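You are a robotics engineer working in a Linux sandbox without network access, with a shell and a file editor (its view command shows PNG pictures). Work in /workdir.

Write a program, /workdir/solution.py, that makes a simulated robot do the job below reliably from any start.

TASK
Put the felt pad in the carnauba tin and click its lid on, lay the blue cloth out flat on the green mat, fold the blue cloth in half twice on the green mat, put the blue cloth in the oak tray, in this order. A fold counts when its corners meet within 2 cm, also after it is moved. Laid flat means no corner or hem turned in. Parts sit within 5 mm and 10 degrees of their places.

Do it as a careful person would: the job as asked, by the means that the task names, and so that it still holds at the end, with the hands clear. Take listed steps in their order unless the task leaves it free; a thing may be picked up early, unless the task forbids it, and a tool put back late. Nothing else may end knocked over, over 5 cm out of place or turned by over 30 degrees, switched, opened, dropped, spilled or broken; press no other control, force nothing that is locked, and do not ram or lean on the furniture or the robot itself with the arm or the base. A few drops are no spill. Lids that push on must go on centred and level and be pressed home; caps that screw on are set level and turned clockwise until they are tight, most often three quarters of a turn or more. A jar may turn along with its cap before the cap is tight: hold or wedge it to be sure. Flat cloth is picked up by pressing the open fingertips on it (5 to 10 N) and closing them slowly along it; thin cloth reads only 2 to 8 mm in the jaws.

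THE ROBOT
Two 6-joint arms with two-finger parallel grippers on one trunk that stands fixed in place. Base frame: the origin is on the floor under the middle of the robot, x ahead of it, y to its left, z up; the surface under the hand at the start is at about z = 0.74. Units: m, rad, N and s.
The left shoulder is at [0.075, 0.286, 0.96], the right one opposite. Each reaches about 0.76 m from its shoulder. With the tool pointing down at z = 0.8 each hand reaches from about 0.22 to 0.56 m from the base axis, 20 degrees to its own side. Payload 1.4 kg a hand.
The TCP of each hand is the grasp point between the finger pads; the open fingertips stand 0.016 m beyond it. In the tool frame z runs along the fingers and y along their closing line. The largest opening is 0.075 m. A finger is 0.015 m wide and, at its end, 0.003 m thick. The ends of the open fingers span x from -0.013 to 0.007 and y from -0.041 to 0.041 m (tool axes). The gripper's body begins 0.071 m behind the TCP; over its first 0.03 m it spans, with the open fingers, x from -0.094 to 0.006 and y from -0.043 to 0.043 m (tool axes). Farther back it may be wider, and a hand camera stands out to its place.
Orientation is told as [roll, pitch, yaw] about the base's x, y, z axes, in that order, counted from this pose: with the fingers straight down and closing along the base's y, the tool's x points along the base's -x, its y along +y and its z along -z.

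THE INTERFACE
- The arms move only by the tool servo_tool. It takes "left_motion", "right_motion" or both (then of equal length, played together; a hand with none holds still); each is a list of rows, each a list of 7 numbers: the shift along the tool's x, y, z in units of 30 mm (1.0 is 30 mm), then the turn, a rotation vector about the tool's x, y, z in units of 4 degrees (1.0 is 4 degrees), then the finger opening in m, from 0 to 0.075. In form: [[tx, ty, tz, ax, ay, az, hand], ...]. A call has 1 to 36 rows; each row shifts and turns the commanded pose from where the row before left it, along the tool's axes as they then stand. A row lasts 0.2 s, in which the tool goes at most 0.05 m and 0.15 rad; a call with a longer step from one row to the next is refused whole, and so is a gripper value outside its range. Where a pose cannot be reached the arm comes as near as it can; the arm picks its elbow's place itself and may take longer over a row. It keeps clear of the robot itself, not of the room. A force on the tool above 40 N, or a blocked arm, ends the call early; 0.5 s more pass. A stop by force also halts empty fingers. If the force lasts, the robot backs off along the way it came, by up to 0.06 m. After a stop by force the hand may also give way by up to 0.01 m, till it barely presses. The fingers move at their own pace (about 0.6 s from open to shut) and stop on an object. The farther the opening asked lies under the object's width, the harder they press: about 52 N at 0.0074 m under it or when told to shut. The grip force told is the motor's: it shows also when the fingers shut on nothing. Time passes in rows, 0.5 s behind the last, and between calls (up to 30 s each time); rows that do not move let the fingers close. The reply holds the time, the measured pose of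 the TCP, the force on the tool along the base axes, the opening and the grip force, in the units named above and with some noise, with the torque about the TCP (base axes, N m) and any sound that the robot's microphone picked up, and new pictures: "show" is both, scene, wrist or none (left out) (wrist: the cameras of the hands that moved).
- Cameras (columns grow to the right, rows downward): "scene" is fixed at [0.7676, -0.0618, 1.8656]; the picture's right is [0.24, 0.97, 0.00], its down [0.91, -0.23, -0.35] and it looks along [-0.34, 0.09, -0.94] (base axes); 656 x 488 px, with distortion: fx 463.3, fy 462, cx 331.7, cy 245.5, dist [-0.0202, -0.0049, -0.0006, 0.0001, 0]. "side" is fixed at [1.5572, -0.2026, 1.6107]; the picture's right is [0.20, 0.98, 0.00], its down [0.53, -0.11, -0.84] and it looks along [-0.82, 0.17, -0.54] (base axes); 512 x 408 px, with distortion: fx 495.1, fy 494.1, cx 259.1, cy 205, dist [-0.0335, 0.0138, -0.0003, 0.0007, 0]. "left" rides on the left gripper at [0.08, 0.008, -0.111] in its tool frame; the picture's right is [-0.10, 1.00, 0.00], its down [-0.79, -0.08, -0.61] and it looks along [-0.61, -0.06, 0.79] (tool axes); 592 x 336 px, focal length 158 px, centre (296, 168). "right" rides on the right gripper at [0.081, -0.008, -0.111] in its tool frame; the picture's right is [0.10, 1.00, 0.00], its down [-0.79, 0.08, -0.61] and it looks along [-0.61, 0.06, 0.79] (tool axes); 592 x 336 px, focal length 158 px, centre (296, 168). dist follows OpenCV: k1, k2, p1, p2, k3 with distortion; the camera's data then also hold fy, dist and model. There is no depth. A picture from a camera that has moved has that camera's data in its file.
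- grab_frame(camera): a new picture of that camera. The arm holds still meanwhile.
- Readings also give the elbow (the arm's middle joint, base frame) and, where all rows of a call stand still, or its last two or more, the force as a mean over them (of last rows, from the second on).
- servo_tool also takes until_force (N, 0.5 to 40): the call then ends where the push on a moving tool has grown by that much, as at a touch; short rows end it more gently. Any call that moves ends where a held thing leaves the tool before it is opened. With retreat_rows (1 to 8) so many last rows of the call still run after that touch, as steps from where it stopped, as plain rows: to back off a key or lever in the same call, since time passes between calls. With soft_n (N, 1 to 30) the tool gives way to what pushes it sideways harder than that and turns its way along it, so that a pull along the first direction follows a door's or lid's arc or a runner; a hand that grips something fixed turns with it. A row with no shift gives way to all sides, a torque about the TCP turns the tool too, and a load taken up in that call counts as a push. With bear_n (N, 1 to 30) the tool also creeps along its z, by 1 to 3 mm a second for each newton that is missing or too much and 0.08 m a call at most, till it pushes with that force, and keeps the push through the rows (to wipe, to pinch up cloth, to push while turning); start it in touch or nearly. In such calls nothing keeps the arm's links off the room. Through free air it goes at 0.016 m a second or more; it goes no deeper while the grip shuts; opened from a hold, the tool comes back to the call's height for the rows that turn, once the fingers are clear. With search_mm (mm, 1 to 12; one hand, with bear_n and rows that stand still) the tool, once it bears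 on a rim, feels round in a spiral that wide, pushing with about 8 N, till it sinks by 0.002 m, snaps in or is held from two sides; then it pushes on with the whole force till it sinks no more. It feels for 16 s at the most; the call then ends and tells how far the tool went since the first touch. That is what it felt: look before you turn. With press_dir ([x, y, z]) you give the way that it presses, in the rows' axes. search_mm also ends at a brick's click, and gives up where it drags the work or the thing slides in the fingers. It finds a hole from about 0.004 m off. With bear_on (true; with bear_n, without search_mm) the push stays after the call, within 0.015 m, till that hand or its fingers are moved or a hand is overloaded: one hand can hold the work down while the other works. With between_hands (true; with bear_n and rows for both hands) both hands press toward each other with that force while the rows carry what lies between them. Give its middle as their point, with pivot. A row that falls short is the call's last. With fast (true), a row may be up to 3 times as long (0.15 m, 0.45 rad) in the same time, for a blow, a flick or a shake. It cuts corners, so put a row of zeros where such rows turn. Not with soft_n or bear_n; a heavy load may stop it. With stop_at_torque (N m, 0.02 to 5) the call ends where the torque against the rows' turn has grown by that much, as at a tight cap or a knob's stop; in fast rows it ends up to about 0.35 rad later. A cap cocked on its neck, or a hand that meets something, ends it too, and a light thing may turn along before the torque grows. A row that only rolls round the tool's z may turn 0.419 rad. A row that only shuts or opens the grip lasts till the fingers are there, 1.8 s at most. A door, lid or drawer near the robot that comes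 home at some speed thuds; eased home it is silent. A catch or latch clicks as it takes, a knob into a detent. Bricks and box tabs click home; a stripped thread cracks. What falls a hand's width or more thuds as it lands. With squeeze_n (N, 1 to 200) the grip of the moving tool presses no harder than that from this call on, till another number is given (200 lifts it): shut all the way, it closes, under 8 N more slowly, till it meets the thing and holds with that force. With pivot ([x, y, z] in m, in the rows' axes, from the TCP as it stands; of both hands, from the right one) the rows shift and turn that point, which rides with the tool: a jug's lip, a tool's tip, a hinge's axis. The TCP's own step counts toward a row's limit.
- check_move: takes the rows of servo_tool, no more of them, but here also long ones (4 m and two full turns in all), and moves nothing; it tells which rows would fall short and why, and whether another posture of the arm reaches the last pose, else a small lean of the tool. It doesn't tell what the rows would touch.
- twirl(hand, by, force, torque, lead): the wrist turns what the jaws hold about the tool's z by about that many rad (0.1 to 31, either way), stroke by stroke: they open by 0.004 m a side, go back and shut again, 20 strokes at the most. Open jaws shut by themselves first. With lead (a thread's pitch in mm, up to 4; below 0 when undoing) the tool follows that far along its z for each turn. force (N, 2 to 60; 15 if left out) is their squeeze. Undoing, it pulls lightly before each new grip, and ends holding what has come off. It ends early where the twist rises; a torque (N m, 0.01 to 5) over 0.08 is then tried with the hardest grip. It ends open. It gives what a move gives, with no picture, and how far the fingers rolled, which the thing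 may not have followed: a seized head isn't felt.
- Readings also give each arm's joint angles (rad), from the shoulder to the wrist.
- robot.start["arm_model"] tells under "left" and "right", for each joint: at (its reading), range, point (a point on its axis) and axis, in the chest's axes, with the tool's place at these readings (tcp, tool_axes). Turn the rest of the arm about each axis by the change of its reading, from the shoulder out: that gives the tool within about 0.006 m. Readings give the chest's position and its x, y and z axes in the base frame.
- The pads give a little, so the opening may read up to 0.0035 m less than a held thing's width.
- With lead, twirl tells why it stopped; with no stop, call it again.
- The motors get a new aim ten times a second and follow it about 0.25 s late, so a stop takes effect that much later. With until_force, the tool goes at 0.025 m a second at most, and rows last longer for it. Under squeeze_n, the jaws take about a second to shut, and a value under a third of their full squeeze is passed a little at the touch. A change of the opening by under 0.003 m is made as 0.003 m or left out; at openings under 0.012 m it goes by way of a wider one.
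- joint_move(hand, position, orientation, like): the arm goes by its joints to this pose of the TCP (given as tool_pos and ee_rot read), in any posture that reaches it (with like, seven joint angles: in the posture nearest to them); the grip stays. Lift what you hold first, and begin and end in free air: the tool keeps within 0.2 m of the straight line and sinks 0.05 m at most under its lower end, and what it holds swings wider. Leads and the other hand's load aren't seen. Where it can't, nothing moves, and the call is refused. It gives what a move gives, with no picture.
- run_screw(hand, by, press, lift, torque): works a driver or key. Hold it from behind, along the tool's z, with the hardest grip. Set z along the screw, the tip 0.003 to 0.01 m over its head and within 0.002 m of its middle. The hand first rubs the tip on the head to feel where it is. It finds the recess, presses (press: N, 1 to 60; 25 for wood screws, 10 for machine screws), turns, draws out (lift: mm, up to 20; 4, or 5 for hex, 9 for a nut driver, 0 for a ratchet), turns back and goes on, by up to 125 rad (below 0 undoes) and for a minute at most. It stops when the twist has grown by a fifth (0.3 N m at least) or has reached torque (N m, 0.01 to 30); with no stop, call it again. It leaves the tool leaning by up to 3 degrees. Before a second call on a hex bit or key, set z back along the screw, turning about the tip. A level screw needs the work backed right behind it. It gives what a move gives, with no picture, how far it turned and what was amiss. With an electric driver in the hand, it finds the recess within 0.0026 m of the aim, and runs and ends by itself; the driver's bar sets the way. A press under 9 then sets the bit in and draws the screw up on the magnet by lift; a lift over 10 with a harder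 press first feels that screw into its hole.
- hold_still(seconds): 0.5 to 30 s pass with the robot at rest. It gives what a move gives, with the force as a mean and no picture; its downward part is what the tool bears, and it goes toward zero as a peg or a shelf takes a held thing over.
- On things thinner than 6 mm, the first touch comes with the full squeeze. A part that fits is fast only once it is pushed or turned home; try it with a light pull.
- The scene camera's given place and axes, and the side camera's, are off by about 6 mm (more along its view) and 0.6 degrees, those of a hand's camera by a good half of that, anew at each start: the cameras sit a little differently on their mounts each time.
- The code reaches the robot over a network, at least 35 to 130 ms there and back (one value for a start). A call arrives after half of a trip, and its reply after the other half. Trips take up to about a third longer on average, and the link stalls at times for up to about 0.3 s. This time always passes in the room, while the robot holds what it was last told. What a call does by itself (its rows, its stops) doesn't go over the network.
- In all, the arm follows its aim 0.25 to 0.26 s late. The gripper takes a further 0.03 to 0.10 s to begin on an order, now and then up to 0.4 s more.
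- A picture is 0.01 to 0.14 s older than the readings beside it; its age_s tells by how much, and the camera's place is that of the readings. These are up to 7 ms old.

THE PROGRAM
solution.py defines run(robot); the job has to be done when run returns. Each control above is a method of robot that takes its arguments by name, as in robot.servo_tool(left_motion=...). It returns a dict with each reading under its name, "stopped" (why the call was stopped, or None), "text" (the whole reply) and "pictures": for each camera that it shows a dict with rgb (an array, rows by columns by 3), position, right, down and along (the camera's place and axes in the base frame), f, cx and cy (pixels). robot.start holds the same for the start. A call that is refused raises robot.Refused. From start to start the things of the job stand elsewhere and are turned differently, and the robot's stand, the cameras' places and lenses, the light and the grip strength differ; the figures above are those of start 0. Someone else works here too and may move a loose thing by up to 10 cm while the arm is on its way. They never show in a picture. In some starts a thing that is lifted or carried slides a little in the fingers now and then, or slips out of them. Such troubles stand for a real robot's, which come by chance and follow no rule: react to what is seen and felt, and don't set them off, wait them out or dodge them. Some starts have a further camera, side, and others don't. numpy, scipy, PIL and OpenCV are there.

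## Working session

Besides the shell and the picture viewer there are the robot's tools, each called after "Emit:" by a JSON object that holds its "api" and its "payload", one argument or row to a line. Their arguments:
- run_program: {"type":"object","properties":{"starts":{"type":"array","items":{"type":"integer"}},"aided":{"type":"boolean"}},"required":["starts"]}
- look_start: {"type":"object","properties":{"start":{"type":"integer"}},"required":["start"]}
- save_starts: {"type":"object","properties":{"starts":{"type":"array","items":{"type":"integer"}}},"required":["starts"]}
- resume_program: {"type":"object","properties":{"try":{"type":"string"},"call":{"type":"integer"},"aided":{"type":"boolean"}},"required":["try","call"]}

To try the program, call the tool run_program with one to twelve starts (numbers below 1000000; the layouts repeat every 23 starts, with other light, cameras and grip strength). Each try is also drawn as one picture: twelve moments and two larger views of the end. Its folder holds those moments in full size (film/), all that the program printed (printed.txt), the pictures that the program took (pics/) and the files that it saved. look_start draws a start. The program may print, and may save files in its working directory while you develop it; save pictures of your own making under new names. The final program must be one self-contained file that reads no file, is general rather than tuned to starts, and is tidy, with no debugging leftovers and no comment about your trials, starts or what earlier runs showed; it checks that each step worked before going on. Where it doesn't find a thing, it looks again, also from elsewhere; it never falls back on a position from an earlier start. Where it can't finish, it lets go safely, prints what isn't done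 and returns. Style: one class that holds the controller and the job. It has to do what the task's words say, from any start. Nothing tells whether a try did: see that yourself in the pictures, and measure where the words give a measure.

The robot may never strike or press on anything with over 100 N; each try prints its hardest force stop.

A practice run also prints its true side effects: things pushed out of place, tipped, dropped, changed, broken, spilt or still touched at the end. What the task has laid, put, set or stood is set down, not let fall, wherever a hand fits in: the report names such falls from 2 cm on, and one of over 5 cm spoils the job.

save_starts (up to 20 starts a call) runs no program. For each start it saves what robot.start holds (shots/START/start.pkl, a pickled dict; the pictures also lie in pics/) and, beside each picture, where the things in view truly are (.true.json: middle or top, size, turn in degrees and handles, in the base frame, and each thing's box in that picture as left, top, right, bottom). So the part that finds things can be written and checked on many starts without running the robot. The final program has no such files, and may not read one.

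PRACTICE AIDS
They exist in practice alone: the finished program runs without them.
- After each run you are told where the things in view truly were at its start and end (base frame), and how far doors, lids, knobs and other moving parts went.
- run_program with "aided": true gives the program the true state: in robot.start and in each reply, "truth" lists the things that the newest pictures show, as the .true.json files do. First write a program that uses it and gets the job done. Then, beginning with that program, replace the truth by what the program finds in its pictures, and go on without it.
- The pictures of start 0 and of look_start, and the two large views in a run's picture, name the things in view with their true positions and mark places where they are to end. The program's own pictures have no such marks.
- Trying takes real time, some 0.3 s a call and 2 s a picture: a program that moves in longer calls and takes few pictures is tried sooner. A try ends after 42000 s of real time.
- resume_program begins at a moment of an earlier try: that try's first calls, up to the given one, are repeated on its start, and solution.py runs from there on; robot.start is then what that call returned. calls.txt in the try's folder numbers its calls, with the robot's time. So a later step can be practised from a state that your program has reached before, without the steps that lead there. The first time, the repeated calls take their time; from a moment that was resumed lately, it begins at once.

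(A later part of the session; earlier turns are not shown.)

```bash
cd /workdir && wc -l src/* && cat src/70_cloth.py
```

```text
   73 src/10_head.py
  228 src/20_geom.py
  152 src/30_vision.py
  101 src/40_tray_vision.py
  148 src/42_cloth_vision.py
  246 src/50_ctrl.py
  246 src/60_tray.py
  569 src/70_cloth.py
    3 src/90_tail.py
 1766 total
    # ------------------------------------------------------------ handling cloth

    def see_cloth(self):
        for _ in range(3):
            self.park()
            self.scene = self.look("scene")
            outline = cloth_outline(self.scene, self.mat)
            if outline is not None:
                return outline
        raise RuntimeError("the blue cloth was not found")

    def sweep(self, *stations, **options):
        """Takes hands through stations, each of which gives every hand's pose."""
        return self.move({hand: [station[hand] for station in stations] for hand in stations[0]}, **options)

    def grip_at(self, hand, tip, inset=INSET, lean=0.1):
        """The pose on the bench that closes as nearly across a tip of the cloth as the arm allows, or None."""
        point = tip.place + inset * tip.inward
        if by_wall(self.tray, point):
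            return None
        point = at_height(point, level_at(self.tray, point))
        out = outward(hand, point)
        twist = wrapped(bearing(tip.inward) - out, np.pi) if tip.yaw is None else wrapped(tip.yaw - out)
        for share in np.linspace(1, 0, 21):
            pose = self.reaching(hand, point, lean, out + share * twist)
            if pose is not None:
                return pose
        return None

    def arms_clear(self, *stations):
        """Whether the arms keep clear of each other in these stations, with a finger's width to spare."""
        motions = {}
        with suppress(RuntimeError, self.robot.Refused):
            for hand, side in SIDE.items():
                poses = [self.as_read(hand, self.nearest_to(hand, shifted(each[hand], [0, -0.01 * side, 0])))
                         for each in stations]
                motions[hand + "_motion"] = [row_between(*step, OPEN) for step in zip([self.aim[hand]] + poses, poses)]
            return "other arm" not in self.robot.check_move(**motions)["text"]
        return False

    def hover(self, grips, opening):
        """Brings the hands, from outside, to just above their grips; tells whether they got there."""
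        middle = np.mean([pose[:3, 3] for pose in grips.values()], axis=0)
        apart = {hand: shifted(pose, 0.05 * UP + (0.12 - min(length(pose[:3, 3] - middle), 0.12))
                               * unit(pose[:3, 3] - middle)) for hand, pose in grips.items()}
        there = all(length(self.tip(hand) - pose[:3, 3]) < 0.04 for hand, pose in grips.items())
        if not (there or self.travel(apart, opening=opening, height=TABLE + 0.08)):
            return False
        self.sweep(raised(grips, 0.019), opening=opening)
        self.settle(raised(grips, 0.016), within=0.002, tries=2)
        self.grips.update(grips)
        return True

    def rake(self, grips, force, opening, drift=(0, 0)):
        """Presses the open fingers on the cloth and closes them slowly along it; gives where the hands end.

        They move on with the drift (a unit vector) so that the leading finger stays in its place.
        """
        closing = self.opening[next(iter(grips))] - opening
        ends = {hand: shifted(pose, at_height(drift, 0) * closing / 2) for hand, pose in grips.items()}
        self.sweep(grips, pressed(grips, force), rows=2)
        self.sweep(pressed(ends, force), opening=opening, rows=int(closing / 0.0059), squeeze_n=200)
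        return ends

    def tighten(self, hands, force):
        """Shuts the fingers step by step, only until they hold so hard: a crushed tuck does not fall open again."""
        for opening in (0.008, 0.0048, 0.0016):
            loose = [hand for hand in hands if self.squeeze(hand) < force and self.opening[hand] > opening + 0.003]
            if loose:
                self.sweep(dict.fromkeys(loose), opening=opening)

    def nip(self, grips, force, drift=(0, 0)):
        """Rakes up a tuck of cloth and lifts it; tells whether it rose evenly, rather than in a wad."""
        grips = self.rake(grips, force, 0.008, drift)
        wadded = any(self.width(hand) > 0.0088 and self.squeeze(hand) > 7 for hand in grips)
        self.tighten(grips, 7)
        self.sweep(raised(grips, 0.002))
        self.tighten(grips, 3)
        self.sweep(raised(grips, 0.02), rows=2)
        return not wadded

    def pinch(self, tips, inset=INSET, opening=PINCH, lean=0.1, drift=(0, 0), tilt=0.0):
        """Pinches the cloth up at each hand's tip, deeper and wider where that fails; tells whether all hold.

        A tilt toward the drift sets the leading finger higher, as on several layers.
        """
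        for more in (0.0, 0.005, 0.012):
            grips = {hand: self.grip_at(hand, tip, inset + more, lean) for hand, tip in tips.items()
                     if not (more and self.holding(hand))}
            if not grips or any(pose is None for pose in grips.values()):
                break
            gap = min(opening + 2 * more, WIDE_PINCH)
            grips = raised({hand: tilted(pose, bearing(np.array(drift)), tilt) for hand, pose in grips.items()},
                           gap / 2 * np.sin(tilt))
            if not self.hover(grips, gap):
                break
            self.nip(grips, max(6.5, 140 * opening) + 200 * more, drift)
        return self.holding(*tips)

    def holding(self, *hands):
        return all(0.0008 < self.width(hand) < 0.025 and self.squeeze(hand) > 0.6 for hand in hands)

    def let_go(self, *hands, opening=PINCH):
        self.sweep(dict.fromkeys(hands), opening=opening)
        self.withdraw(*hands)

    def set_down(self, *hands, opening=PINCH):
        """Lets go of the cloth; where a carry ended early, only after lowering it onto the bench."""
        for hand in hands:
            x, y, height = self.tip(hand) - TABLE * UP
            if height > 0.03 and self.holding(hand):
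                place = [np.clip(x, self.mat[0] - 0.05, 0.58), max(y, self.mat[1] - 0.05)]
                self.carry([{hand: placed(self.pose(hand), at_height(place, TABLE + up))} for up in (height, 0.015)])
        self.let_go(*hands, opening=opening)

    def withdraw(self, *hands):
        self.sweep({hand: shifted(self.aimed(hand), 0.02 * UP - 0.03 * self.aimed(hand)[:3, 2]) for hand in hands},
                   speed=0.12)

    def carry(self, stations, speed=0.2):
        """Takes hands smoothly through stations, as nearly as they reach; tells whether all still hold."""
        steps = []
        for first, second in zip([{hand: self.aimed(hand) for hand in stations[0]}] + stations, stations):
            count = max(rows_between(first[hand], second[hand], 0.95 * speed) for hand in first)
            steps += [{hand: self.nearest_to(hand, blend(first[hand], second[hand], (row + 1) / count))
                       for hand in first} for row in range(count)]
        return self.sweep(*steps, speed=speed, calm=True) and self.holding(*stations[0])

    def lined_up(self, middle, angle, gap, height, tilt=0.0):
        """A station for both hands on such a line, set against it as at the pinch, then tilted about it."""
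        station, change = {}, angle - line_between(self.grips)[1]
        for hand, side in SIDE.items():
            yaw = yaw_of(self.grips[hand])
            pose = tilted(turned(self.grips[hand], np.clip(yaw + change, -2.2, 2.2) - yaw), angle - np.pi / 2, tilt)
            station[hand] = placed(pose, at_height(middle + side * gap / 2 * heading(angle), TABLE + height))
        return station

    def hoisting(self, middle, gap, height):
        """Stations that lift what both hands hold until it hangs, and bring them abreast."""
        first_middle, first_angle, _ = line_between(self.grips)
        return [self.lined_up(first_middle + moved * (middle - first_middle),
                              first_angle + swung * wrapped(np.pi / 2 - first_angle), gap, height)
                for moved, swung in ((0.4, 0.3), (0.7, 0.7), (1.0, 1.0))]

    def stretch(self):
        """Draws the hands apart until the cloth between them is taut; tells how far apart that is."""
        for _ in range(10):
            self.sweep({hand: shifted(self.aimed(hand), [0, 0.015 * side, 0]) for hand, side in SIDE.items()}, rows=2)
            gap = self.tip("left")[1] - self.tip("right")[1]
            if self.aimed("left")[1, 3] - self.aimed("right")[1, 3] - gap > 0.014 or not self.holding(*SIDE):
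                break
        return gap

    def hang_out(self, outline, spent):
        """Lifts the cloth by its outermost tip in reach and draws it out, so that its farthest corner trails."""
        x, y, middle = self.spot[0] - 0.02, max(self.mat[1] - 0.09, -0.15), outline.mean(axis=0)
        tips = sorted(tips_of(outline), key=lambda tip: 0.1 * near_any(tip, spent) - length(tip.place - middle))
        anywhere = [Tip(place + part * (middle - place), np.pi, unit(middle - place))
                    for part in (0, 0.4, 0.8) for place in outline[::20]]
        for hand, tip in [*product(SIDE, tips), *product(SIDE, anywhere)]:
            if self.grip_at(hand, tip) is not None:
                if self.pinch({hand: tip}):
                    way = [(np.clip(y, tip.place[1] - 0.2, tip.place[1] + 0.1), 0.47), (y, 0.47), (y + 0.08, 0.4),
                           (y + 0.4, 0.06), (y + 0.48, 0.01)]
                    self.carry([{hand: leaning([x, across, TABLE + height], -0.6 * SIDE[hand], 0.1)}
                                for across, height in way])
                return self.set_down(hand)
        raise RuntimeError("the cloth lies out of reach")

    def laying(self, way, start, end):
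        """Places and heights through which to lay hanging cloth down this way, along x from start to end."""
        span = np.clip(start, max(0.26, self.mat[0] - MAT / 2 - 0.02), 0.73) - end[0]
        return [(end + [np.clip(span, -to_go, to_go), 0], height) for to_go, height in way]

    def lay_out(self, tips, way):
        """Lifts the cloth by two tips, stretches it and lays it down along the way, clear of the tray."""
        if self.pinch(tips):
            gap = max(line_between(self.grips)[2] - 0.035, 0.16)
            if self.carry(self.hoisting(way[0][0], gap, way[0][1] + 0.015)):
                gap = self.stretch() - 0.008
            spare = [0, max(0, gap - 0.3) / 2]
            self.carry([self.lined_up(place + spare, np.pi / 2, gap, height) for place, height in way], 0.16)
        self.set_down(*SIDE)

    def lay_way(self, tips, inward):
        """The way to lay the cloth by these tips, toward the robot or away from it; None if the arms cannot."""
        self.grips = {hand: self.grip_at(hand, tip) for hand, tip in tips.items()}
        if any(pose is None for pose in self.grips.values()):
            return None
        end = self.spot[0] - 0.155 if inward else max(0.66, self.spot[0] + 0.147)
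        way = self.laying(LAYING, 1.0 * inward, np.array([end, self.spot[1]]))
        gap = max(line_between(self.grips)[2] - 0.035, 0.16)
        stations = [raised(self.grips, 0.08), self.grips, *self.hoisting(way[0][0], gap, way[0][1])]
        return way if self.arms_clear(*stations, self.lined_up(way[-1][0], np.pi / 2, gap, 0.02)) else None

    def plan_lay(self, outline, spent, turn_over):
        """The best tips that both hands can lay the cloth out by and the way to lay it, or None."""
        for tips, beyond in pairs_of(outline, spent):
            abreast = bearing(tips["left"].place - tips["right"].place) - np.pi / 2
            for tips in tips, {hand: tip._replace(yaw=abreast) for hand, tip in tips.items()}:
                way = self.lay_way(tips, beyond != turn_over)
                if way is not None:
                    return tips, way
        return None

    def fingertip_at(self, hand, place):
        return self.nearest_to(hand, leaning(at_height(place, TABLE + 0.001), outward(hand, place), 0.2))

    def pull_hem(self, corners, hem, shifts):
        """Presses on both ends of a hem, draws them apart and slides them on by the shifts."""
        ends = [tip.place + 0.036 * tip.inward for tip in (corner_tip(corners, index) for index in hem)]
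        apart = at_height(unit(ends[0] - ends[1]), 0)
        stations = [{hand: self.fingertip_at(hand, place) for hand, place in zip(SIDE, ends + part * shifts)}
                    for part in np.linspace(0, 1, 6)]
        above = raised(stations[0], 0.025)
        if self.arms_clear(raised(above, 0.08), stations[0], stations[-1]) and self.travel(above, opening=0.0):
            self.settle(above, within=0.004, tries=1)
            self.sweep(stations[0], pressed(stations[0], 5), rows=2)
            goals = shifts + [self.tip(hand)[:2] for hand in SIDE]
            self.sweep(*({hand: pushing(hand, shifted(pose, 0.01 * SIDE[hand] * apart), 4 * SIDE[hand] * apart - 5 * UP)
                          for hand, pose in station.items()} for station in stations), speed=0.08)
            for _ in range(2):
                lags = np.clip(goals - [self.tip(hand)[:2] for hand in SIDE], -0.02, 0.02)
                self.sweep({hand: shifted(self.aimed(hand), [lag, lags[:, 1].mean(), 0])
                            for hand, lag in zip(SIDE, lags[:, 0])}, speed=0.08)
            self.sweep(raised({hand: self.pose(hand) for hand in SIDE}, 0.04))

    def flip_corner(self, corners, index, short):
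        """Slips a finger under a corner that is turned over and lifts it out, while the other hand holds the hem."""
        def shovel(inset, height):
            point = at_height(tip.place + inset * tip.inward, TABLE + height)
            pose = leaning(point + at_height(-0.015 * tip.inward, 0.014), yaw, 0.1)
            pose = self.nearest_to(hand, tilted(pose, bearing(-tip.inward), 0.7))
            return placed(pose, point + (PINCH / 2 + 0.003) * np.sign(pose[2, 1]) * pose[:3, 1])

        hand, tip = "right" if index < 2 else "left", corner_tip(corners, index)
        other, out = OTHER[hand], outward(hand, tip.place)
        yaw = out + wrapped(bearing(tip.inward) + np.pi / 2 - out, np.pi)
        pin = corner_tip(corners, 3 - index)
        start = {hand: shovel(2 * short + 0.02, 0.006), other: self.fingertip_at(other, pin.place + 0.06 * pin.inward)}
        if self.arms_clear(raised(start, 0.1), start) and self.travel(raised(start, 0.025), opening=PINCH):
            self.sweep({hand: shifted(start[hand], 0.002 * UP), other: pushing(other, start[other], -8 * UP)}, rows=3)
            self.settle({hand: start[hand]}, tries=2)
            self.go(hand, shovel(2 * short + 0.012, 0.004), shovel(short, 0.004), shovel(0.5 * short, 0.008),
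                    shovel(0.3 * short, 0.004), pushing(hand, shovel(0.3 * short, 0.002), -5 * UP), speed=0.05)
            self.sweep(raised({each: self.pose(each) for each in SIDE}, 0.04))

    def dress(self, outline):
        """Turns the corners of the spread cloth out and draws its hems straight and into place; gives its outline."""
< truncated lines 261-330 >
...s):
        """Pinches up the middles of the left and right hems; tells whether the fingers drew both halves in alike."""
        for close_up in (False, True):
            tips = {hand: halving_line(self.look(hand) if close_up else self.scene, corners)[hand] for hand in SIDE}
            if not self.hover_at_middles(tips):
                return False
        if not (self.nip(self.grips, 8.5) and self.holding(*SIDE)):
            return False
        misses = [(between_corners(self.look(hand), corners, hand) - self.tip(hand)[:2]) @ heading(tip.yaw + np.pi / 2)
                  for hand, tip in tips.items()]
        return np.abs(misses).max() < 0.0065

    def halve(self, corners):
        """Lifts the cloth by its middle line, so that the halves hang together, and lays them down."""
        if self.pinch_middles(corners):
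            middle, _, gap = line_between(self.grips)
            way = self.laying(HALVING, 1.0, np.array([max(0.37, self.mat[0] - 0.17), middle[1]]))
            if self.carry(self.hoisting(way[0][0], gap + 0.004, way[0][1] + 0.025)):
                self.carry([self.lined_up(place, np.pi / 2, gap + 0.004, height, 0.7) for place, height in way], 0.12)
        self.set_down(*SIDE, opening=0.024)

    def swivel(self, corners, goal, way=1):
        """Presses on two opposite corners of the cloth and gives it a quarter turn, to the left (1) or right (-1)."""
        middle = corners.mean(axis=0)
        angle = way * np.pi / 2 - bearing(corners[1:3].mean(axis=0) - middle)
        tips = {hand: corner_tip(corners, index) for hand, index in zip(SIDE, (2, 0) if way > 0 else (3, 1))}
        stations, bearing_down = [], []
        for part in np.linspace(0, 1, 21):
            frame = np.r_[middle + part * (goal - middle), part * angle]
            points = {hand: from_frame(frame, tip.place + 0.045 * tip.inward - middle) for hand, tip in tips.items()}
            stations.append({hand: self.nearest_to(hand, leaning(at_height(point, TABLE + 0.003),
                                                                 frame[2] - 0.8 * way - 0.5 * SIDE[hand], 0.0))
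                             for hand, point in points.items()})
            bearing_down.append({hand: pushing(hand, pose, at_height(unit(points[hand] - frame[:2]), -6))
                                 for hand, pose in stations[-1].items()})
        self.travel(raised(stations[0], 0.025), opening=0.0)
        self.sweep(stations[0], bearing_down[0], rows=2)
        self.sweep(*bearing_down, speed=0.1)
        self.sweep(stations[-1], raised(stations[-1], 0.04))
        self.park("left")

    def astride(self, hand, corner, ahead, inset, height, tilt=0.0, lean=0.45):
        """A pose that faces the other hand, so far ahead and inward from a corner (a frame) of the cloth."""
        return self.nearest_to(hand, facing(hand, corner, [ahead, inset, height], lean, tilt))

    def see_corner(self, hand, tip, yaw):
        return np.r_[outer_corners(self.look(hand), tip, TABLE + 0.004, 0.15).mean(axis=0), yaw]

    def scoop(self, hand, tip, yaw):
        """Slips one finger under the hem that the other hand holds up, slides it to the corner and shuts the fingers.

        Unlike a pinch this leaves no crease. Gives how far ahead and inward of the corner the fingertips hold.
        """
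        def shovel(ahead, inset, height=0.004, opening=OPEN):
            pose = facing(hand, corner, [ahead, inset, touching + height], 0.3, 0.72)
            return shifted(pose, opening / 2 * SIDE[hand] * pose[:3, 1])

        corner, other, touching = np.r_[tip.place, yaw], OTHER[hand], 0.007
        for more in (0.0, 0.006, 0.012):
            self.go(hand, self.astride(hand, corner, 0.01, 0.0, 0.04), opening=OPEN)
            corner[:2] = np.clip(self.see_corner(hand, tip, yaw)[:2], tip.place - [0.02, 0.035], tip.place + 0.035)
            entry = min(0.06, abs(into_frame(corner, self.tip(other))[1]) / 2) + more
            way_in = shovel(-0.012, -0.01, 0.02), shovel(-0.01, entry), shovel(0.028 + more, entry)
            if not self.arms_clear(*({hand: pose, other: self.aimed(other)} for pose in way_in)):
                break
            self.go(hand, *way_in[:2], pushing(hand, shovel(-0.01, entry, 0.0), -3 * UP))
            touching += self.tip(hand)[2] - shovel(-0.01, entry, 0.0)[2, 3]
            self.go(hand, shovel(-0.01, entry, 0.006))
            self.settle({hand: shovel(-0.01, entry)}, within=0.002, tries=2)
            self.go(hand, shovel(0.028 + more, entry), shovel(0.02, 0.018), speed=0.06)
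            self.go(hand, shovel(0.02, 0.018, 0.003, 0.008), opening=0.008, rows=8, squeeze_n=200)
            self.tighten([hand], 200)
            if self.holding(hand) and (self.width(hand) > TWO_LAYERS or self.squeeze(hand) > 20):
                return into_frame(corner, self.tip(hand)) * [1, -SIDE[hand]]
            self.go(hand, shovel(0.015, 0.018), shovel(-0.02, 0.018, 0.015), opening=OPEN, rows=4)
            self.go(other, shifted(self.aimed(other), 0.008 * UP))
        raise RuntimeError("the finger would not go under the hem")

    def take_end(self, corners, yaw):
        """Gets both near corners of the cloth by their faces, each hand lifting the hem for the other.

        The grippers' bodies overlap while one tilts behind the other: they lean apart before they swing past.
        """
        tips = {"left": corner_tip(corners, 3), "right": corner_tip(corners, 0)}
        left, right = (partial(self.astride, hand, np.r_[tip.place, yaw]) for hand, tip in tips.items())
        if not self.hover({"left": left(0.01, 0.0, 0.025), "right": right(0.01, 0.015, 0.025)}, OPEN):
            raise RuntimeError("the end of the cloth is out of reach")
        place = from_frame(self.see_corner("right", tips["right"], yaw), [END_PINCH / 2 - 0.005, 0])
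        if not self.pinch({"right": Tip(place, np.pi, heading(yaw + np.pi / 2), yaw + np.pi / 2)},
                          0.018, END_PINCH, APART, heading(yaw)):
            raise RuntimeError("the end of the cloth would not stay in the fingers")
        self.go("right", right(END_PINCH, 0.034, 0.052, -0.4), speed=0.1)
        holds = [self.scoop("left", tips["left"], yaw)]
        self.sweep(*({"left": left(0.025, 0.016, 0.024, tilt, APART), "right": right(*place, APART)}
                     for tilt, *place in ((0.72, 0.04, 0.014, 0.022, -0.4), (0.3, 0.035, 0.016, 0.012, 0))), speed=0.1)
        self.go("right", right(0.01, 0.016, 0.015, 0, APART), opening=OPEN, rows=3)
        self.sweep({"left": left(0.04, 0.035, 0.045, -0.35), "right": right(0.01, -0.01, 0.04)}, speed=0.12)
        holds.append(self.scoop("right", tips["right"], yaw))
        self.sweep({"left": left(0.045, 0.016, 0.04, -0.35, APART), "right": right(0.04, 0.016, 0.04, 0.72, APART)},
                   speed=0.1)
        return holds

    def fold_over(self, corners):
        """Lays the near end of the cloth on the far end."""
        def station(back, height, lean=0.45):
            return {hand: self.astride(hand, end, -back - ahead, inset, height, lean=lean)
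                    for hand, end, (ahead, inset) in zip(SIDE, ends, holds + UNFURLING)}

        yaw = bearing(corners[1] + corners[2] - corners[0] - corners[3])
        tips, holds = (corner_tip(corners, 2), corner_tip(corners, 1)), self.take_end(corners, yaw)
        ends = [np.r_[tip.place, yaw] for tip in tips]
        if not self.carry([station(0.24, 0.06, APART), station(0.18, 0.075, APART), station(0.12, 0.07)], 0.1):
            raise RuntimeError("the end of the cloth would not stay in the fingers")
        ends = [self.see_corner(hand, tip, yaw) for hand, tip in zip(SIDE, tips)]
        self.carry([station(0.018, 0.037), station(0.005, 0.02)], 0.1)
        self.settle(station(0.005, 0.02), within=0.002, tries=2)
        self.sweep(station(-0.012, 0.024), opening=0.04, rows=3)
        self.sweep(station(-0.042, 0.023), station(-0.046, 0.06), speed=0.08)

    def steer(self, places, angle):
        """Presses the open fingers on the folded cloth and slides it through places.

        Turns it on the first leg, by as much of the angle as the arm allows, and tells by how much.
        """
        places = np.concatenate([np.linspace(first, second, 16) for first, second in zip(places, places[1:])])
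        for angle, twist in product((angle, angle / 2, 0), (0, -0.3, 0.3, -0.6, 0.6)):
            yaw = (outward("right", places[0]) + outward("right", places[-1]) - angle) / 2 + twist
            poses = [self.reaching("right", at_height(place, TABLE + 0.006), yaw=yaw + angle * min(step / 15, 1))
                     for step, place in enumerate(places)]
            if all(pose is not None for pose in poses):
                break
        else:
            raise RuntimeError("the folded cloth lies out of reach")
        if self.travel({"right": shifted(poses[0], 0.03 * UP)}, opening=OPEN):
            self.go("right", poses[0], pushing("right", poses[0], -6 * UP), rows=2)
            self.go("right", *(pushing("right", pose, -6 * UP) for pose in poses), speed=0.1, rest=1)
            self.go("right", shifted(self.pose("right"), 0.04 * UP))
        return angle

    def see_square(self, opening):
        """Finds the folded cloth, whose open corner lies at about this bearing from its middle."""
        outline = self.see_cloth()
        if misshape(outline, (CLOTH / 2, CLOTH / 2)) > 0.03:
            raise RuntimeError("the cloth is not folded square")
        corners = four_corners(outline)[0]
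        corners = np.roll(corners, -np.argmax(corners @ heading(opening)), axis=0)
        level = level_at(self.tray, corners.mean(axis=0))
        ends = outer_corners(self.scene, corner_tip(corners, 0), level + 0.004)
        tip = Tip(ends.mean(axis=0), np.pi / 2, unit(corners[2] - ends.mean(axis=0)))
        neat, top = top_corner(self.scene, corners, level + 0.008)
        self.square = Square(corners, tip, max(length(ends[0] - ends[1]) - 0.003, *length(ends - top)), neat)

    def check_square(self):
        oversize = side_lengths(self.square.corners)[[3, 0]].max() - CLOTH / 2
        if self.square.apart > 0.02 or self.square.neat < 0.66 or oversize > 0.0105:
            raise RuntimeError("the corners of the cloth do not meet")

    def line_up(self):
        """Slides and turns the folded cloth, a little at a time, until it points at the tray's corner."""
        way = self.tray[2] + self.entry
        start = self.tray[:2] + RUN_UP * heading(way)
        for _ in range(5):
            middle, opening = self.square.corners.mean(axis=0), bearing(-self.square.tip.inward)
            angle = wrapped(way - bearing(corner_tip(self.square.corners, 2).inward))
            if abs(angle) < 0.12 and length(middle - start) < 0.024:
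                break
            goal = start if abs(angle) < 1.15 else (middle + start) / 2
            angle = self.steer([middle, [goal[0], max(middle[1], goal[1])], goal], np.clip(angle, -1.15, 1.15))
            self.see_square(opening + 0.6 * angle)

    # ------------------------------------------------------------ the job

    def fold_twice(self, corners):
        self.halve(corners)
        outline = self.see_cloth()
        if misshape(outline, (CLOTH / 2, CLOTH)) > 0.015:
            raise RuntimeError("the first fold is crooked")
        self.swivel(four_corners(outline)[0], np.clip([0.465, 0], self.mat[:2] - [0.035, 0.1], self.mat[:2] + [0.04, 0.1]))
        outline = self.see_cloth()
        if misshape(outline, (CLOTH, CLOTH / 2)) > 0.013:
            raise RuntimeError("the halved cloth would not turn")
        self.fold_over(four_corners(outline)[0])
        self.see_square(np.pi / 4)
        self.check_square()

    def stow_cloth(self):
        """Draws the folded cloth by its closed corner over a corner of the tray and down into the well."""
        self.see_tray(self.tray[:2])
        back = heading(self.tray[2] + self.entry)
        for _ in range(3):
            if beyond_tray(self.tray, self.square.corners).min() > 0:
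                self.line_up()
            tip = corner_tip(self.square.corners, 2)
            out = outward("right", (tip.place + self.tray[:2]) / 2)
            tip = tip._replace(yaw=out + wrapped(bearing(tip.inward) - out, np.pi))
            if not self.pinch({"right": tip}, 0.014, PINCH, 0.0, tip.inward, 0.3):
                raise RuntimeError("the corner of the folded cloth could not be taken")
            grip = self.grips["right"]
            to_go = (self.tip("right")[:2] - self.tray[:2]) @ back
            way = [(to_go - 0.015, 0.05)] + [step for step in STOWING if step[0] < to_go]
            self.carry([{"right": placed(grip, at_height(self.tray[:2] + far * back, TABLE + height))}
                        for far, height in way], 0.08)
            self.let_go("right", opening=0.03)
            self.see_square(bearing(back))
            if abs(into_frame(self.tray, self.square.corners)).max() < TRAY_OUTER + 0.01:
                return self.check_square()
        raise RuntimeError("the cloth would not go into the tray")

    def put_cloth_away(self):
        """Lays the cloth flat, folds it and stows it, from the beginning again where a step goes wrong."""
        self.see_tray(self.tray[:2])
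        self.slide_tray(self.plan_bench())
        for rounds_left in range(11, -1, -1):
            try:
                self.fold_twice(self.flatten())
                return self.stow_cloth()
            except (RuntimeError, self.robot.Refused):
                if not rounds_left:
                    raise
                self.free_hands()

    def free_hands(self):
        held = [hand for hand in SIDE if self.squeeze(hand) > 1.5]
        if held and self.mat is not None:
            self.set_down(*held, opening=OPEN)

    def survey(self):
        self.calibrate()
        self.spot = np.clip([0.44, 0], self.mat[:2] - 0.035, self.mat[:2] + 0.03)
        self.see_tray(self.mat[:2] - [0, 0.33])
        self.home = self.tray

    def tidy_up(self):
        """Lets go of what is still held, slides the tray back to where it stood and takes the hands away."""
        self.free_hands()
        if self.home is not None:
            self.see_tray(self.tray[:2])
            self.slide_tray(self.home)
        self.park()

    def run(self):
        steps = [(self.survey, "finding the things"), (self.put_pad_in_tin, "pad into the tin"),
                 (self.put_lid_on, "lid on the tin"), (self.put_cloth_away, "cloth flat, folded twice and in the tray")]
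        for todo in (steps, [(self.tidy_up, "tray back in its place, hands clear")]):
            try:
                while todo:
                    todo[0][0]()
                    todo.pop(0)
            except (RuntimeError, self.robot.Refused) as trouble:
                print(f"Stopped: {trouble}. Not done: {'; '.join(name for _, name in todo)}.")
```

```bash
cd /workdir && cat src/10_head.py src/50_ctrl.py src/90_tail.py
```

```text
"""Packs a waxing kit away: pad into the tin, lid on, cloth laid flat, folded twice, into the tray.

The mat's edges tie the scene camera and both arms into one frame, in which all places are told.
A pose is a 4 x 4 matrix with the tool's axes and the point between the fingertips.
"""
import re
from collections import namedtuple
from contextlib import suppress
from functools import partial
from itertools import permutations, product

import cv2
import numpy as np
from scipy import ndimage
from scipy.interpolate import interp1d
from scipy.optimize import least_squares
from scipy.spatial.transform import Rotation

# The things of the job (m).
TABLE = 0.74
MAT = 0.44
CLOTH = 0.325
TRAY_FLOOR, LEDGE_TOP, TRAY_TOP = TABLE + 0.008, TABLE + 0.018, TABLE + 0.032
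TRAY_INNER, TRAY_WALL, TRAY_OUTER, TRAY_LEDGE = 0.104, 0.109, 0.114, 0.198  # from the middle of its well
RUN_UP = 0.31  # from the folded cloth to the middle of the well
Round = namedtuple("Round", "name radius height look bite squeeze", defaults=[None, None])
PAD = Round("felt pad", 0.0195, 0.019, "felt", bite=0.0065, squeeze=15)
TIN = Round("tin", 0.025, 0.032, "wax")  # as it stands out of the ledge
LID = Round("lid", 0.028, 0.013, "metal", bite=0.009, squeeze=200)
RIM = LEDGE_TOP + TIN.height
WAX = LEDGE_TOP + 0.0095  # what the pad lies on in the tin
SEAT = LEDGE_TOP + 0.023  # the lower edge of the lid on the tin
WOOD, BLUE = -0.25, 0.28  # against the mat, wood is less blue than the first, the cloth more than the second

# The robot.
SIDE = {"left": 1, "right": -1}
OTHER = {"left": "right", "right": "left"}
OPEN, WIDE_PINCH, MIDDLE_PINCH, END_PINCH, PINCH = 0.075, 0.072, 0.061, 0.05, 0.038
TWO_LAYERS = 0.0023  # the least that they read in a light grip
APART = 0.62  # the lean at which two hands that face each other keep their bodies clear
INSET = 0.02  # from a corner of the cloth to the pinch
FEELING = np.array([[0, 0], [-2, 2], [-2, -2], [3, 0], [0, 4], [0, -4]]) / 1000  # steps aside where a part jams
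# Ways of laying hanging cloth down (distance still to go, height): shallow while its hem lands.
LAYING = (0.45, 0.32), (0.3, 0.268), (0.195, 0.19), (0.065, 0.045), (0.0, 0.007)
HALVING = (0.26, 0.152), (0.125, 0.103), (0.042, 0.04), (0.0, 0.012)
STOWING = (0.13, 0.047), (0.04, 0.041), (-0.04, 0.035), (-0.097, 0.021)  # from the middle of the well, height
UNFURLING = np.array([[0.007, -0.01], [0.004, 0.003]])  # how far a let-go end falls ahead and outward: left, right
SKEW = 0.002 * np.array([[0, -1], [0, 1], [0, 1], [0, -1]])  # gives the outer layer its longer way round the fold
HEMS = np.array([[2, 1], [3, 0]])  # the corners for the left and the right hand at the far and at the near hem
ROW_TIME, ROW_SHIFT, ROW_TURN, MOST_ROWS = 0.2, 0.03, np.radians(4), 36
UPPER_ARM, FOREARM, WRIST, ELBOW_SET = 0.264, 0.2522, 0.074, 0.2405
TIP_BEYOND_TCP = 0.016
TIP_FROM_WRIST = np.array([0.0441, 0.0, 0.1664 + TIP_BEYOND_TCP])
HAND_CAMERA = np.array([0.081, 0.0, -0.128])
OPEN_TIPS = np.array([[0.0058, -0.0395, 0.0], [0.0058, 0.0395, 0.0]])  # as the hand's camera sees them
JOINTS_LOW = np.array([-1.4, -1.2, 0.75, -1.45, 0.2, -1.95])
JOINTS_HIGH = np.array([1.4, 1.9, 2.9, 1.47, 2.95, 1.95])
JOINTS_SPARE = np.array([0.1, 0.1, 0.15, 0.06, 0.1, 0.1])
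JOINT_STIFFNESS = np.array([80.0, 80.0, 80.0, 10.0, 10.0, 10.0])  # N m / rad
TILTS = sorted(0.04 * np.arange(-16, 43), key=abs)
FINGERS_DOWN = np.diag([-1.0, 1.0, -1.0])
UP = np.array([0.0, 0.0, 1.0])

# How an arm differs from its readings: joint offsets (6), sag (4), shift and turn of its
# mount (6), shift and turn of its camera (6). What is usual, and the spread about that.
USUAL_ERRORS = np.r_[0, 0.004, 0.009, 0, 0, 0, 0.001, 0, 0.0073, 0.002, 0, 0, 0, 0, -0.018, 0, np.zeros(6)]
ERROR_SPREAD = np.r_[0.006, 0.008, 0.008, 0.06, 0.02, 0.04, 0.0003, 0.0005, 0.001, 0.0015,
                     0.025, 0.02, 0.005, 0.003, 0.004, 0.01, 0.0025, 0.0025, 0.004, 0.006, 0.006, 0.006]

Square = namedtuple("Square", "corners tip apart neat")  # folded cloth, open corner, spread there, evenness of its top
Tip = namedtuple("Tip", "place angle inward yaw", defaults=[None])  # yaw: of the hand, if it matters


# ---------------------------------------------------------------- controller and job

class Job:
    """Drives both arms and does the job. A step that cannot be finished raises RuntimeError."""

    def __init__(self, robot):
        self.robot = robot
        self.clicked = False
        self.note(robot.start)
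        self.aim = dict(self.read)
        self.grips = {}
        self.mount = {}
        self.opening = {hand: OPEN for hand in SIDE}
        self.errors = {hand: USUAL_ERRORS.copy() for hand in SIDE}
        self.scene_error = np.zeros(6)
        self.tint = {}
        self.gripper = {}
        self.scene = self.mat = self.spot = self.tray = self.home = self.entry = self.tin = self.square = None

    # ------------------------------------------------------------ moving

    def note(self, reply):
        self.reading, self.read = reply, {}
        self.clicked |= any(sound in str(reply.get("heard")) for sound in ("snap", "click"))
        for hand in SIDE:
            axes = Rotation.from_euler("xyz", reply[hand + "_ee_rot"]).as_matrix() @ FINGERS_DOWN
            self.read[hand] = pose_of(reply[hand + "_tool_pos"] + TIP_BEYOND_TCP * axes[:, 2], axes)

    def corrected(self, hand, read):
        return true_pose(hand, arm_joints(hand, read), self.errors[hand])

    def as_read(self, hand, pose):
        """What the arm reads when the hand is truly at this pose."""
        read = pose
        for _ in range(3):
            joints = arm_joints(hand, read)
            read = arm_pose(hand, joints) @ np.linalg.inv(true_pose(hand, joints, self.errors[hand])) @ pose
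        return read

    def pose(self, hand):
        return self.corrected(hand, self.read[hand])

    def aimed(self, hand):
        return self.corrected(hand, self.aim[hand])

    def tip(self, hand):
        return self.pose(hand)[:3, 3]

    def width(self, hand):
        return self.reading[hand + "_gripper_width"]

    def squeeze(self, hand):
        return self.reading[hand + "_grasp_force"]

    def can_reach(self, hand, pose):
        return has_room(pose) and reaches(hand, self.as_read(hand, pose))

    def reaching(self, hand, point, lean=0.1, yaw=None):
        """A pose with level fingertips that leans as near to the given angle as the arm allows, or None."""
        yaw = outward(hand, point) if yaw is None else yaw
        poses = (leaning(point, yaw, lean + more) for more in TILTS)
        return next((pose for pose in poses if self.can_reach(hand, pose)), None)

    def nearest_to(self, hand, pose):
        """The pose in reach that comes nearest to this one: tilted if need be, else drawn in."""
        inward = at_height(unit([0.4, 0.3 * SIDE[hand]] - pose[:2, 3]), 0.1)
        for back, tilt in product(np.arange(0, 0.3, 0.01), TILTS):
            near = tilted(shifted(pose, back * inward), outward(hand, pose[:3, 3]), tilt)
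            roll = SIDE[hand] * arm_joints(hand, near)[5]
            near = near @ nudge([0, 0, 0, 0, 0, roll - np.clip(roll, -1.8, 1.8)])
            if reaches(hand, near) and self.can_reach(hand, near):
                return near
        raise RuntimeError("a place lies out of reach")

    def play(self, tracks, **options):
        """Sends each hand's list of (pose as read, opening); tells whether it ran to its end.

        A call also ends where cloth merely shifts in the fingers: then the rest is played.
        """
        while all(tracks.values()):
            motions = {hand + "_motion": [] for hand in tracks}
            for hand, track in tracks.items():
                for pose, opening in track[:MOST_ROWS]:
                    motions[hand + "_motion"].append(row_between(self.aim[hand], pose, opening))
                    self.aim[hand], self.opening[hand] = pose, opening
            self.note(self.robot.servo_tool(**motions, **options))
            shift = re.search(r"row (\d+).*left the tool", self.reading["stopped"] or "")
            tracks = {hand: track[int(shift[1]) - 1 if shift else MOST_ROWS:] for hand, track in tracks.items()}
            if self.reading["stopped"] or "out of reach" in self.reading["text"]:
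                for hand in SIDE:
                    self.aim_here(hand)
                if not shift:
                    return False
                count = max(rows_between(self.aim[hand], track[0][0], 0.15) for hand, track in tracks.items())
                tracks = {hand: [(blend(self.aim[hand], track[0][0], row / count), track[0][1])
                                 for row in range(1, count)] + track for hand, track in tracks.items()}
        return True

    def aim_here(self, hand):
        """Makes the hand's present pose its aim, which is unknown after a call that ended early."""
        self.aim[hand] = self.read[hand]
        with suppress(self.robot.Refused):
            self.note(self.robot.joint_move(hand=hand, position=self.reading[hand + "_tool_pos"],
                                            orientation=self.reading[hand + "_ee_rot"],
                                            like=self.reading[hand + "_joint angles"]))

    def move(self, ways, speed=0.22, opening=None, rows=1, rest=0, calm=False, **options):
        """Moves hands together, each straight through its list of poses (None: stay).

        The fingers go to the opening over the first stretch; a stretch has at least so many rows.
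        """
        tracks = {hand: [] for hand in ways}
        now = {hand: (self.aim[hand], self.opening[hand]) for hand in ways}
        for stretch in zip(*ways.values()):
            goals = {hand: now[hand][0] if pose is None else within_limits(hand, self.as_read(hand, pose))
                     for hand, pose in zip(ways, stretch)}
            count = max(rows, *(rows_between(now[hand][0], goal, speed) for hand, goal in goals.items()))
            for hand, goal in goals.items():
                pose, gap = now[hand]
                change = 0 if opening is None else opening - gap
                tracks[hand] += [(blend(pose, goal, row / count), gap + change * row / count)
                                 for row in range(1, count + 1)]
                now[hand] = tracks[hand][-1]
        if calm:
            tracks = {hand: calmed([(self.aim[hand], self.opening[hand])] + track) for hand, track in tracks.items()}
        return self.play({hand: track + track[-1:] * rest for hand, track in tracks.items()}, **options)

    def go(self, hand, *poses, **options):
        return self.move({hand: poses}, **options)

    def settle(self, goals, within=0.0015, tries=3):
        """Works off what friction leaves between free hands and goals near them."""
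        for _ in range(tries):
            misses = {hand: goal[:3, 3] - self.tip(hand) for hand, goal in goals.items()}
            misses = {hand: miss for hand, miss in misses.items() if within < length(miss) < 0.03}
            if not misses:
                return
            self.play({hand: [(shifted(self.aim[hand], 0.85 * miss), self.opening[hand])] * 2
                       for hand, miss in misses.items()})

    def travel(self, goals, height=TABLE + 0.11, **options):
        """Takes hands to their goals, crossing the bench at no less than this height and coming down slowly."""
        ways = {}
        for hand, goal in goals.items():
            if length((self.aim[hand] - self.read[hand])[:3, 3]) > 0.02:
                self.aim_here(hand)
            start = self.aimed(hand)
            joints = np.linspace(arm_joints(hand, start), arm_joints(hand, goal), 4)
            way = [start] + [arm_pose(hand, between) for between in joints[1:-1]] + [goal]
            ways[hand] = [shifted(pose, UP * max(0, height - pose[2, 3])) for pose in way]
            ways[hand] += [shifted(goal, UP * np.clip(height - goal[2, 3], 0, above)) for above in (0.04, 0.02, 0)]
        return self.move(ways, **options)

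    def park(self, *hands):
        """Opens the hands and swings them out to the sides, clear of the scene camera's view."""
        goals = {hand: self.reaching(hand, [0.18, 0.55 * SIDE[hand], 0.98]) for hand in hands or SIDE}
        goals = {hand: goal for hand, goal in goals.items() if length(goal[:3, 3] - self.tip(hand)) > 0.03}
        if goals and not self.travel(goals, opening=OPEN):
            for hand, goal in 2 * list(goals.items()):
                self.go(hand, shifted(self.pose(hand), 0.08 * unit(self.tip(hand) - self.tip(OTHER[hand])) * [1, 1, 0]))
                self.travel({hand: goal}, opening=OPEN)

    # ------------------------------------------------------------ looking

    def look(self, camera):
        picture = self.robot.grab_frame(camera=camera)["pictures"][camera]
        rgb = np.asarray(picture["rgb"], np.float32)
        dist = picture.get("dist")
        view = {"rgb": rgb, "grey": rgb.mean(axis=2), "pose": camera_pose(picture),
                "focal": np.array([picture["f"], picture.get("fy") or picture["f"]]),
                "centre": np.array([picture["cx"], picture["cy"]]),
                "dist": np.zeros(5) if dist is None else np.array(dist, float),
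                "blind": self.gripper.get(camera, np.zeros(rgb.shape[:2], bool))}
        if camera in SIDE:
            mount = self.mount.setdefault(camera, np.linalg.inv(self.read[camera]) @ view["pose"])
            self.read[camera] = view["pose"] @ np.linalg.inv(mount)  # a hand may creep on after a call
            view["joints"] = arm_joints(camera, self.read[camera])
            view["pose"] = self.pose(camera) @ mount @ nudge(self.errors[camera][16:])
        else:
            view["pose"] = view["pose"] @ nudge(self.scene_error)
        if self.tint.get(camera) is None:
            self.tint[camera] = mat_tint(view, self.mat)
        tint = self.tint[camera]
        view["colour"] = chroma(rgb) - ((-0.15, -0.22) if tint is None else tint)
        view["blue"] = view["colour"][..., 1] - view["colour"][..., 0]
        return view

    def calibrate(self):
        """Finds the mat, then fits the scene camera and both arms to its edges."""
        for hand in SIDE:
            self.look(hand)
        self.park()
        for _ in range(3):
            self.tint.clear()
            view = self.look("scene")
            self.mat = find_mat(view)
            if self.mat is not None:
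                break
        else:
            raise RuntimeError("the green mat was not found")
        self.fit_scene_camera(view)
        views = {hand: [] for hand in SIDE}
        for ahead, aside, height, twist, lean in ((-0.08, 0.32, 0.15, -0.7, 0.0), (0.1, 0.22, 0.16, -0.3, 0.3),
                                                  (0.0, 0.15, 0.2, 0.8, 0.2), (-0.1, 0.15, 0.16, 0.2, -0.1),
                                                  (-0.1, 0.2, 0.13, -0.1, 0.6)):
            goals = {}
            for hand, side in SIDE.items():
                point = at_height(from_frame(self.mat, [ahead, aside * side]), TABLE + height)
                goals[hand] = self.nearest_to(hand, leaning(point, outward(hand, point) + twist * side, lean))
            self.travel(goals, rest=1)
            for hand in SIDE:
                views[hand].append(self.look(hand))
        for hand in SIDE:
            self.fit_arm(hand, views[hand])

    def fit_scene_camera(self, view):
        rays = sight_lines(view, mat_edge(view))
        spread = np.array([0.006, 0.006, 0.012, 0.01, 0.01, 0.01])

        def misfit(error):
            pixels = off_mat_edge(view["pose"] @ nudge(error * spread), rays, self.mat) * view["focal"][0]
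            return np.r_[2 * pixels, error]

        self.scene_error = spread * least_squares(misfit, np.zeros(6), loss="soft_l1").x

    def fit_arm(self, hand, views):
        mount = self.mount[hand]
        self.gripper[hand], tips = gripper_shape(views, project({**views[0], "pose": mount}, OPEN_TIPS))
        sightings = [(view["joints"], sight_lines(view, mat_edge(view))) for view in views]

        def misfit(scaled, tolerance):
            errors = USUAL_ERRORS + ERROR_SPREAD * scaled
            camera = mount @ nudge(errors[16:])
            pixels = views[0]["focal"][0] * np.concatenate(
                [off_mat_edge(true_pose(hand, joints, errors) @ camera, rays, self.mat)
                 for joints, rays in sightings])
            off_tips = project({**views[0], "pose": camera}, OPEN_TIPS) - tips
            return np.r_[scaled, 3 * off_tips.ravel(), 0.6 * tolerance * np.arctan(pixels / tolerance)]

        scaled = np.zeros(len(USUAL_ERRORS))
        for tolerance in (15, 4, 1.5):
            fit = least_squares(misfit, scaled, args=(tolerance,), ftol=1e-3, max_nfev=15)
            scaled = fit.x
        self.errors[hand] = USUAL_ERRORS + ERROR_SPREAD * scaled
        return np.median(abs(fit.fun[len(scaled):])) / 0.6


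def run(robot):
    Job(robot).run()
```

```bash
cd /workdir && sed -n 258,333p src/70_cloth.py
```

```text
            hem, corner = needs.argmax(), np.argmax(short * (short < flipped_at - 0.003))
            if (0.014 if needs[hem] > 0.008 else 0.0095) < short[corner] < flipped_at[corner] - 0.003:
                flipped_at[corner] = short[corner]
                self.flip_corner(corners, corner, short[corner])
            elif needs[hem] > 0.008:
                pulled[hem] += 1
                self.pull_hem(corners, HEMS[hem], shifts[hem])
            else:
                break
            outline = self.see_cloth()
        return outline

    def flatten(self):
        """Lays the cloth out again and again, by the best corners that show, until it lies flat on the mat.

        What is turned in mostly opens as it trails. So the cloth is swivelled where that is at one of its sides,
        and turned over by the lay where a corner stays tucked under.
        """
        spent, tries, doubt, turned_at = [], 0, 0, None
        for attempt in range(40):
            outline = self.dress(self.see_cloth())
            corners, short, spread = four_corners(outline)[0], shortfalls(outline), spread_of(outline)
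            if misshape(outline, (CLOTH, CLOTH)) <= 0.0075 and abs(into_frame(self.mat, corners)).max() < MAT / 2:
                side = turned_at != attempt - 1 and attempt < 25 and self.curled_side(corners)
                if not side:
                    return corners
                self.swivel(corners, self.spot + [0.02, 0.03], -side)
                spent, turned_at = [], attempt
                continue
            tries += 1
            worth_laying = tries <= 12 if spread > 0.6 else attempt and tries <= 4
            deep, wide = side_lengths(corners).reshape(2, 2).min(axis=0)
            if worth_laying and spread > 0.7 and deep - wide > 0.03:
                self.swivel(outline[length(outline[:, None] - corners).argmin(axis=0)], self.spot + [0.02, 0.03])
                spent = []
                continue
            doubt = (doubt + 1) * (spread > 0.7)
            if is_open(outline) and short.max() > 0.0105:
                spent, doubt = [corners[short.argmax()]], doubt + (short.max() > 0.015)
            plan = self.plan_lay(outline, spent, doubt >= 3) if worth_laying else None
            if plan is None:
                self.hang_out(outline, spent)
                spent, tries = [self.tip("left")[:2]], 0
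            else:
                self.lay_out(*plan)
                spent, doubt = [self.tip(hand)[:2] for hand in SIDE], doubt * (doubt < 3)
        raise RuntimeError("the cloth would not lie flat")

    def hover_at_middles(self, tips):
        grips = {hand: self.grip_at(hand, tip, 0.018) for hand, tip in tips.items()}
        return all(pose is not None for pose in grips.values()) and self.hover(grips, MIDDLE_PINCH)

    def curled_side(self, corners):
        """The side (1, -1 or 0) on which a near corner curls most: it would end on top of the fold or be tucked under."""
        self.hover_at_middles(halving_line(self.scene, corners))
        blunt = {0: 0.0135}
        for hand, index in zip(SIDE, HEMS[1]):
            ends = outer_corners(self.look(hand), corner_tip(corners, index), TABLE + 0.003)
            blunt[SIDE[hand]] = length(ends[0] - ends[1])
        return max(blunt, key=blunt.get)

    def pinch_middles(self, corners):
        """Pinches up the middles of the left and right hems; tells whether the fingers drew both halves in alike."""
        for close_up in (False, True):
            tips = {hand: halving_line(self.look(hand) if close_up else self.scene, corners)[hand] for hand in SIDE}
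            if not self.hover_at_middles(tips):
                return False
        if not (self.nip(self.grips, 8.5) and self.holding(*SIDE)):
            return False
        misses = [(between_corners(self.look(hand), corners, hand) - self.tip(hand)[:2]) @ heading(tip.yaw + np.pi / 2)
                  for hand, tip in tips.items()]
        return np.abs(misses).max() < 0.0065

    def halve(self, corners):
        """Lifts the cloth by its middle line, so that the halves hang together, and lays them down."""
        if self.pinch_middles(corners):
```

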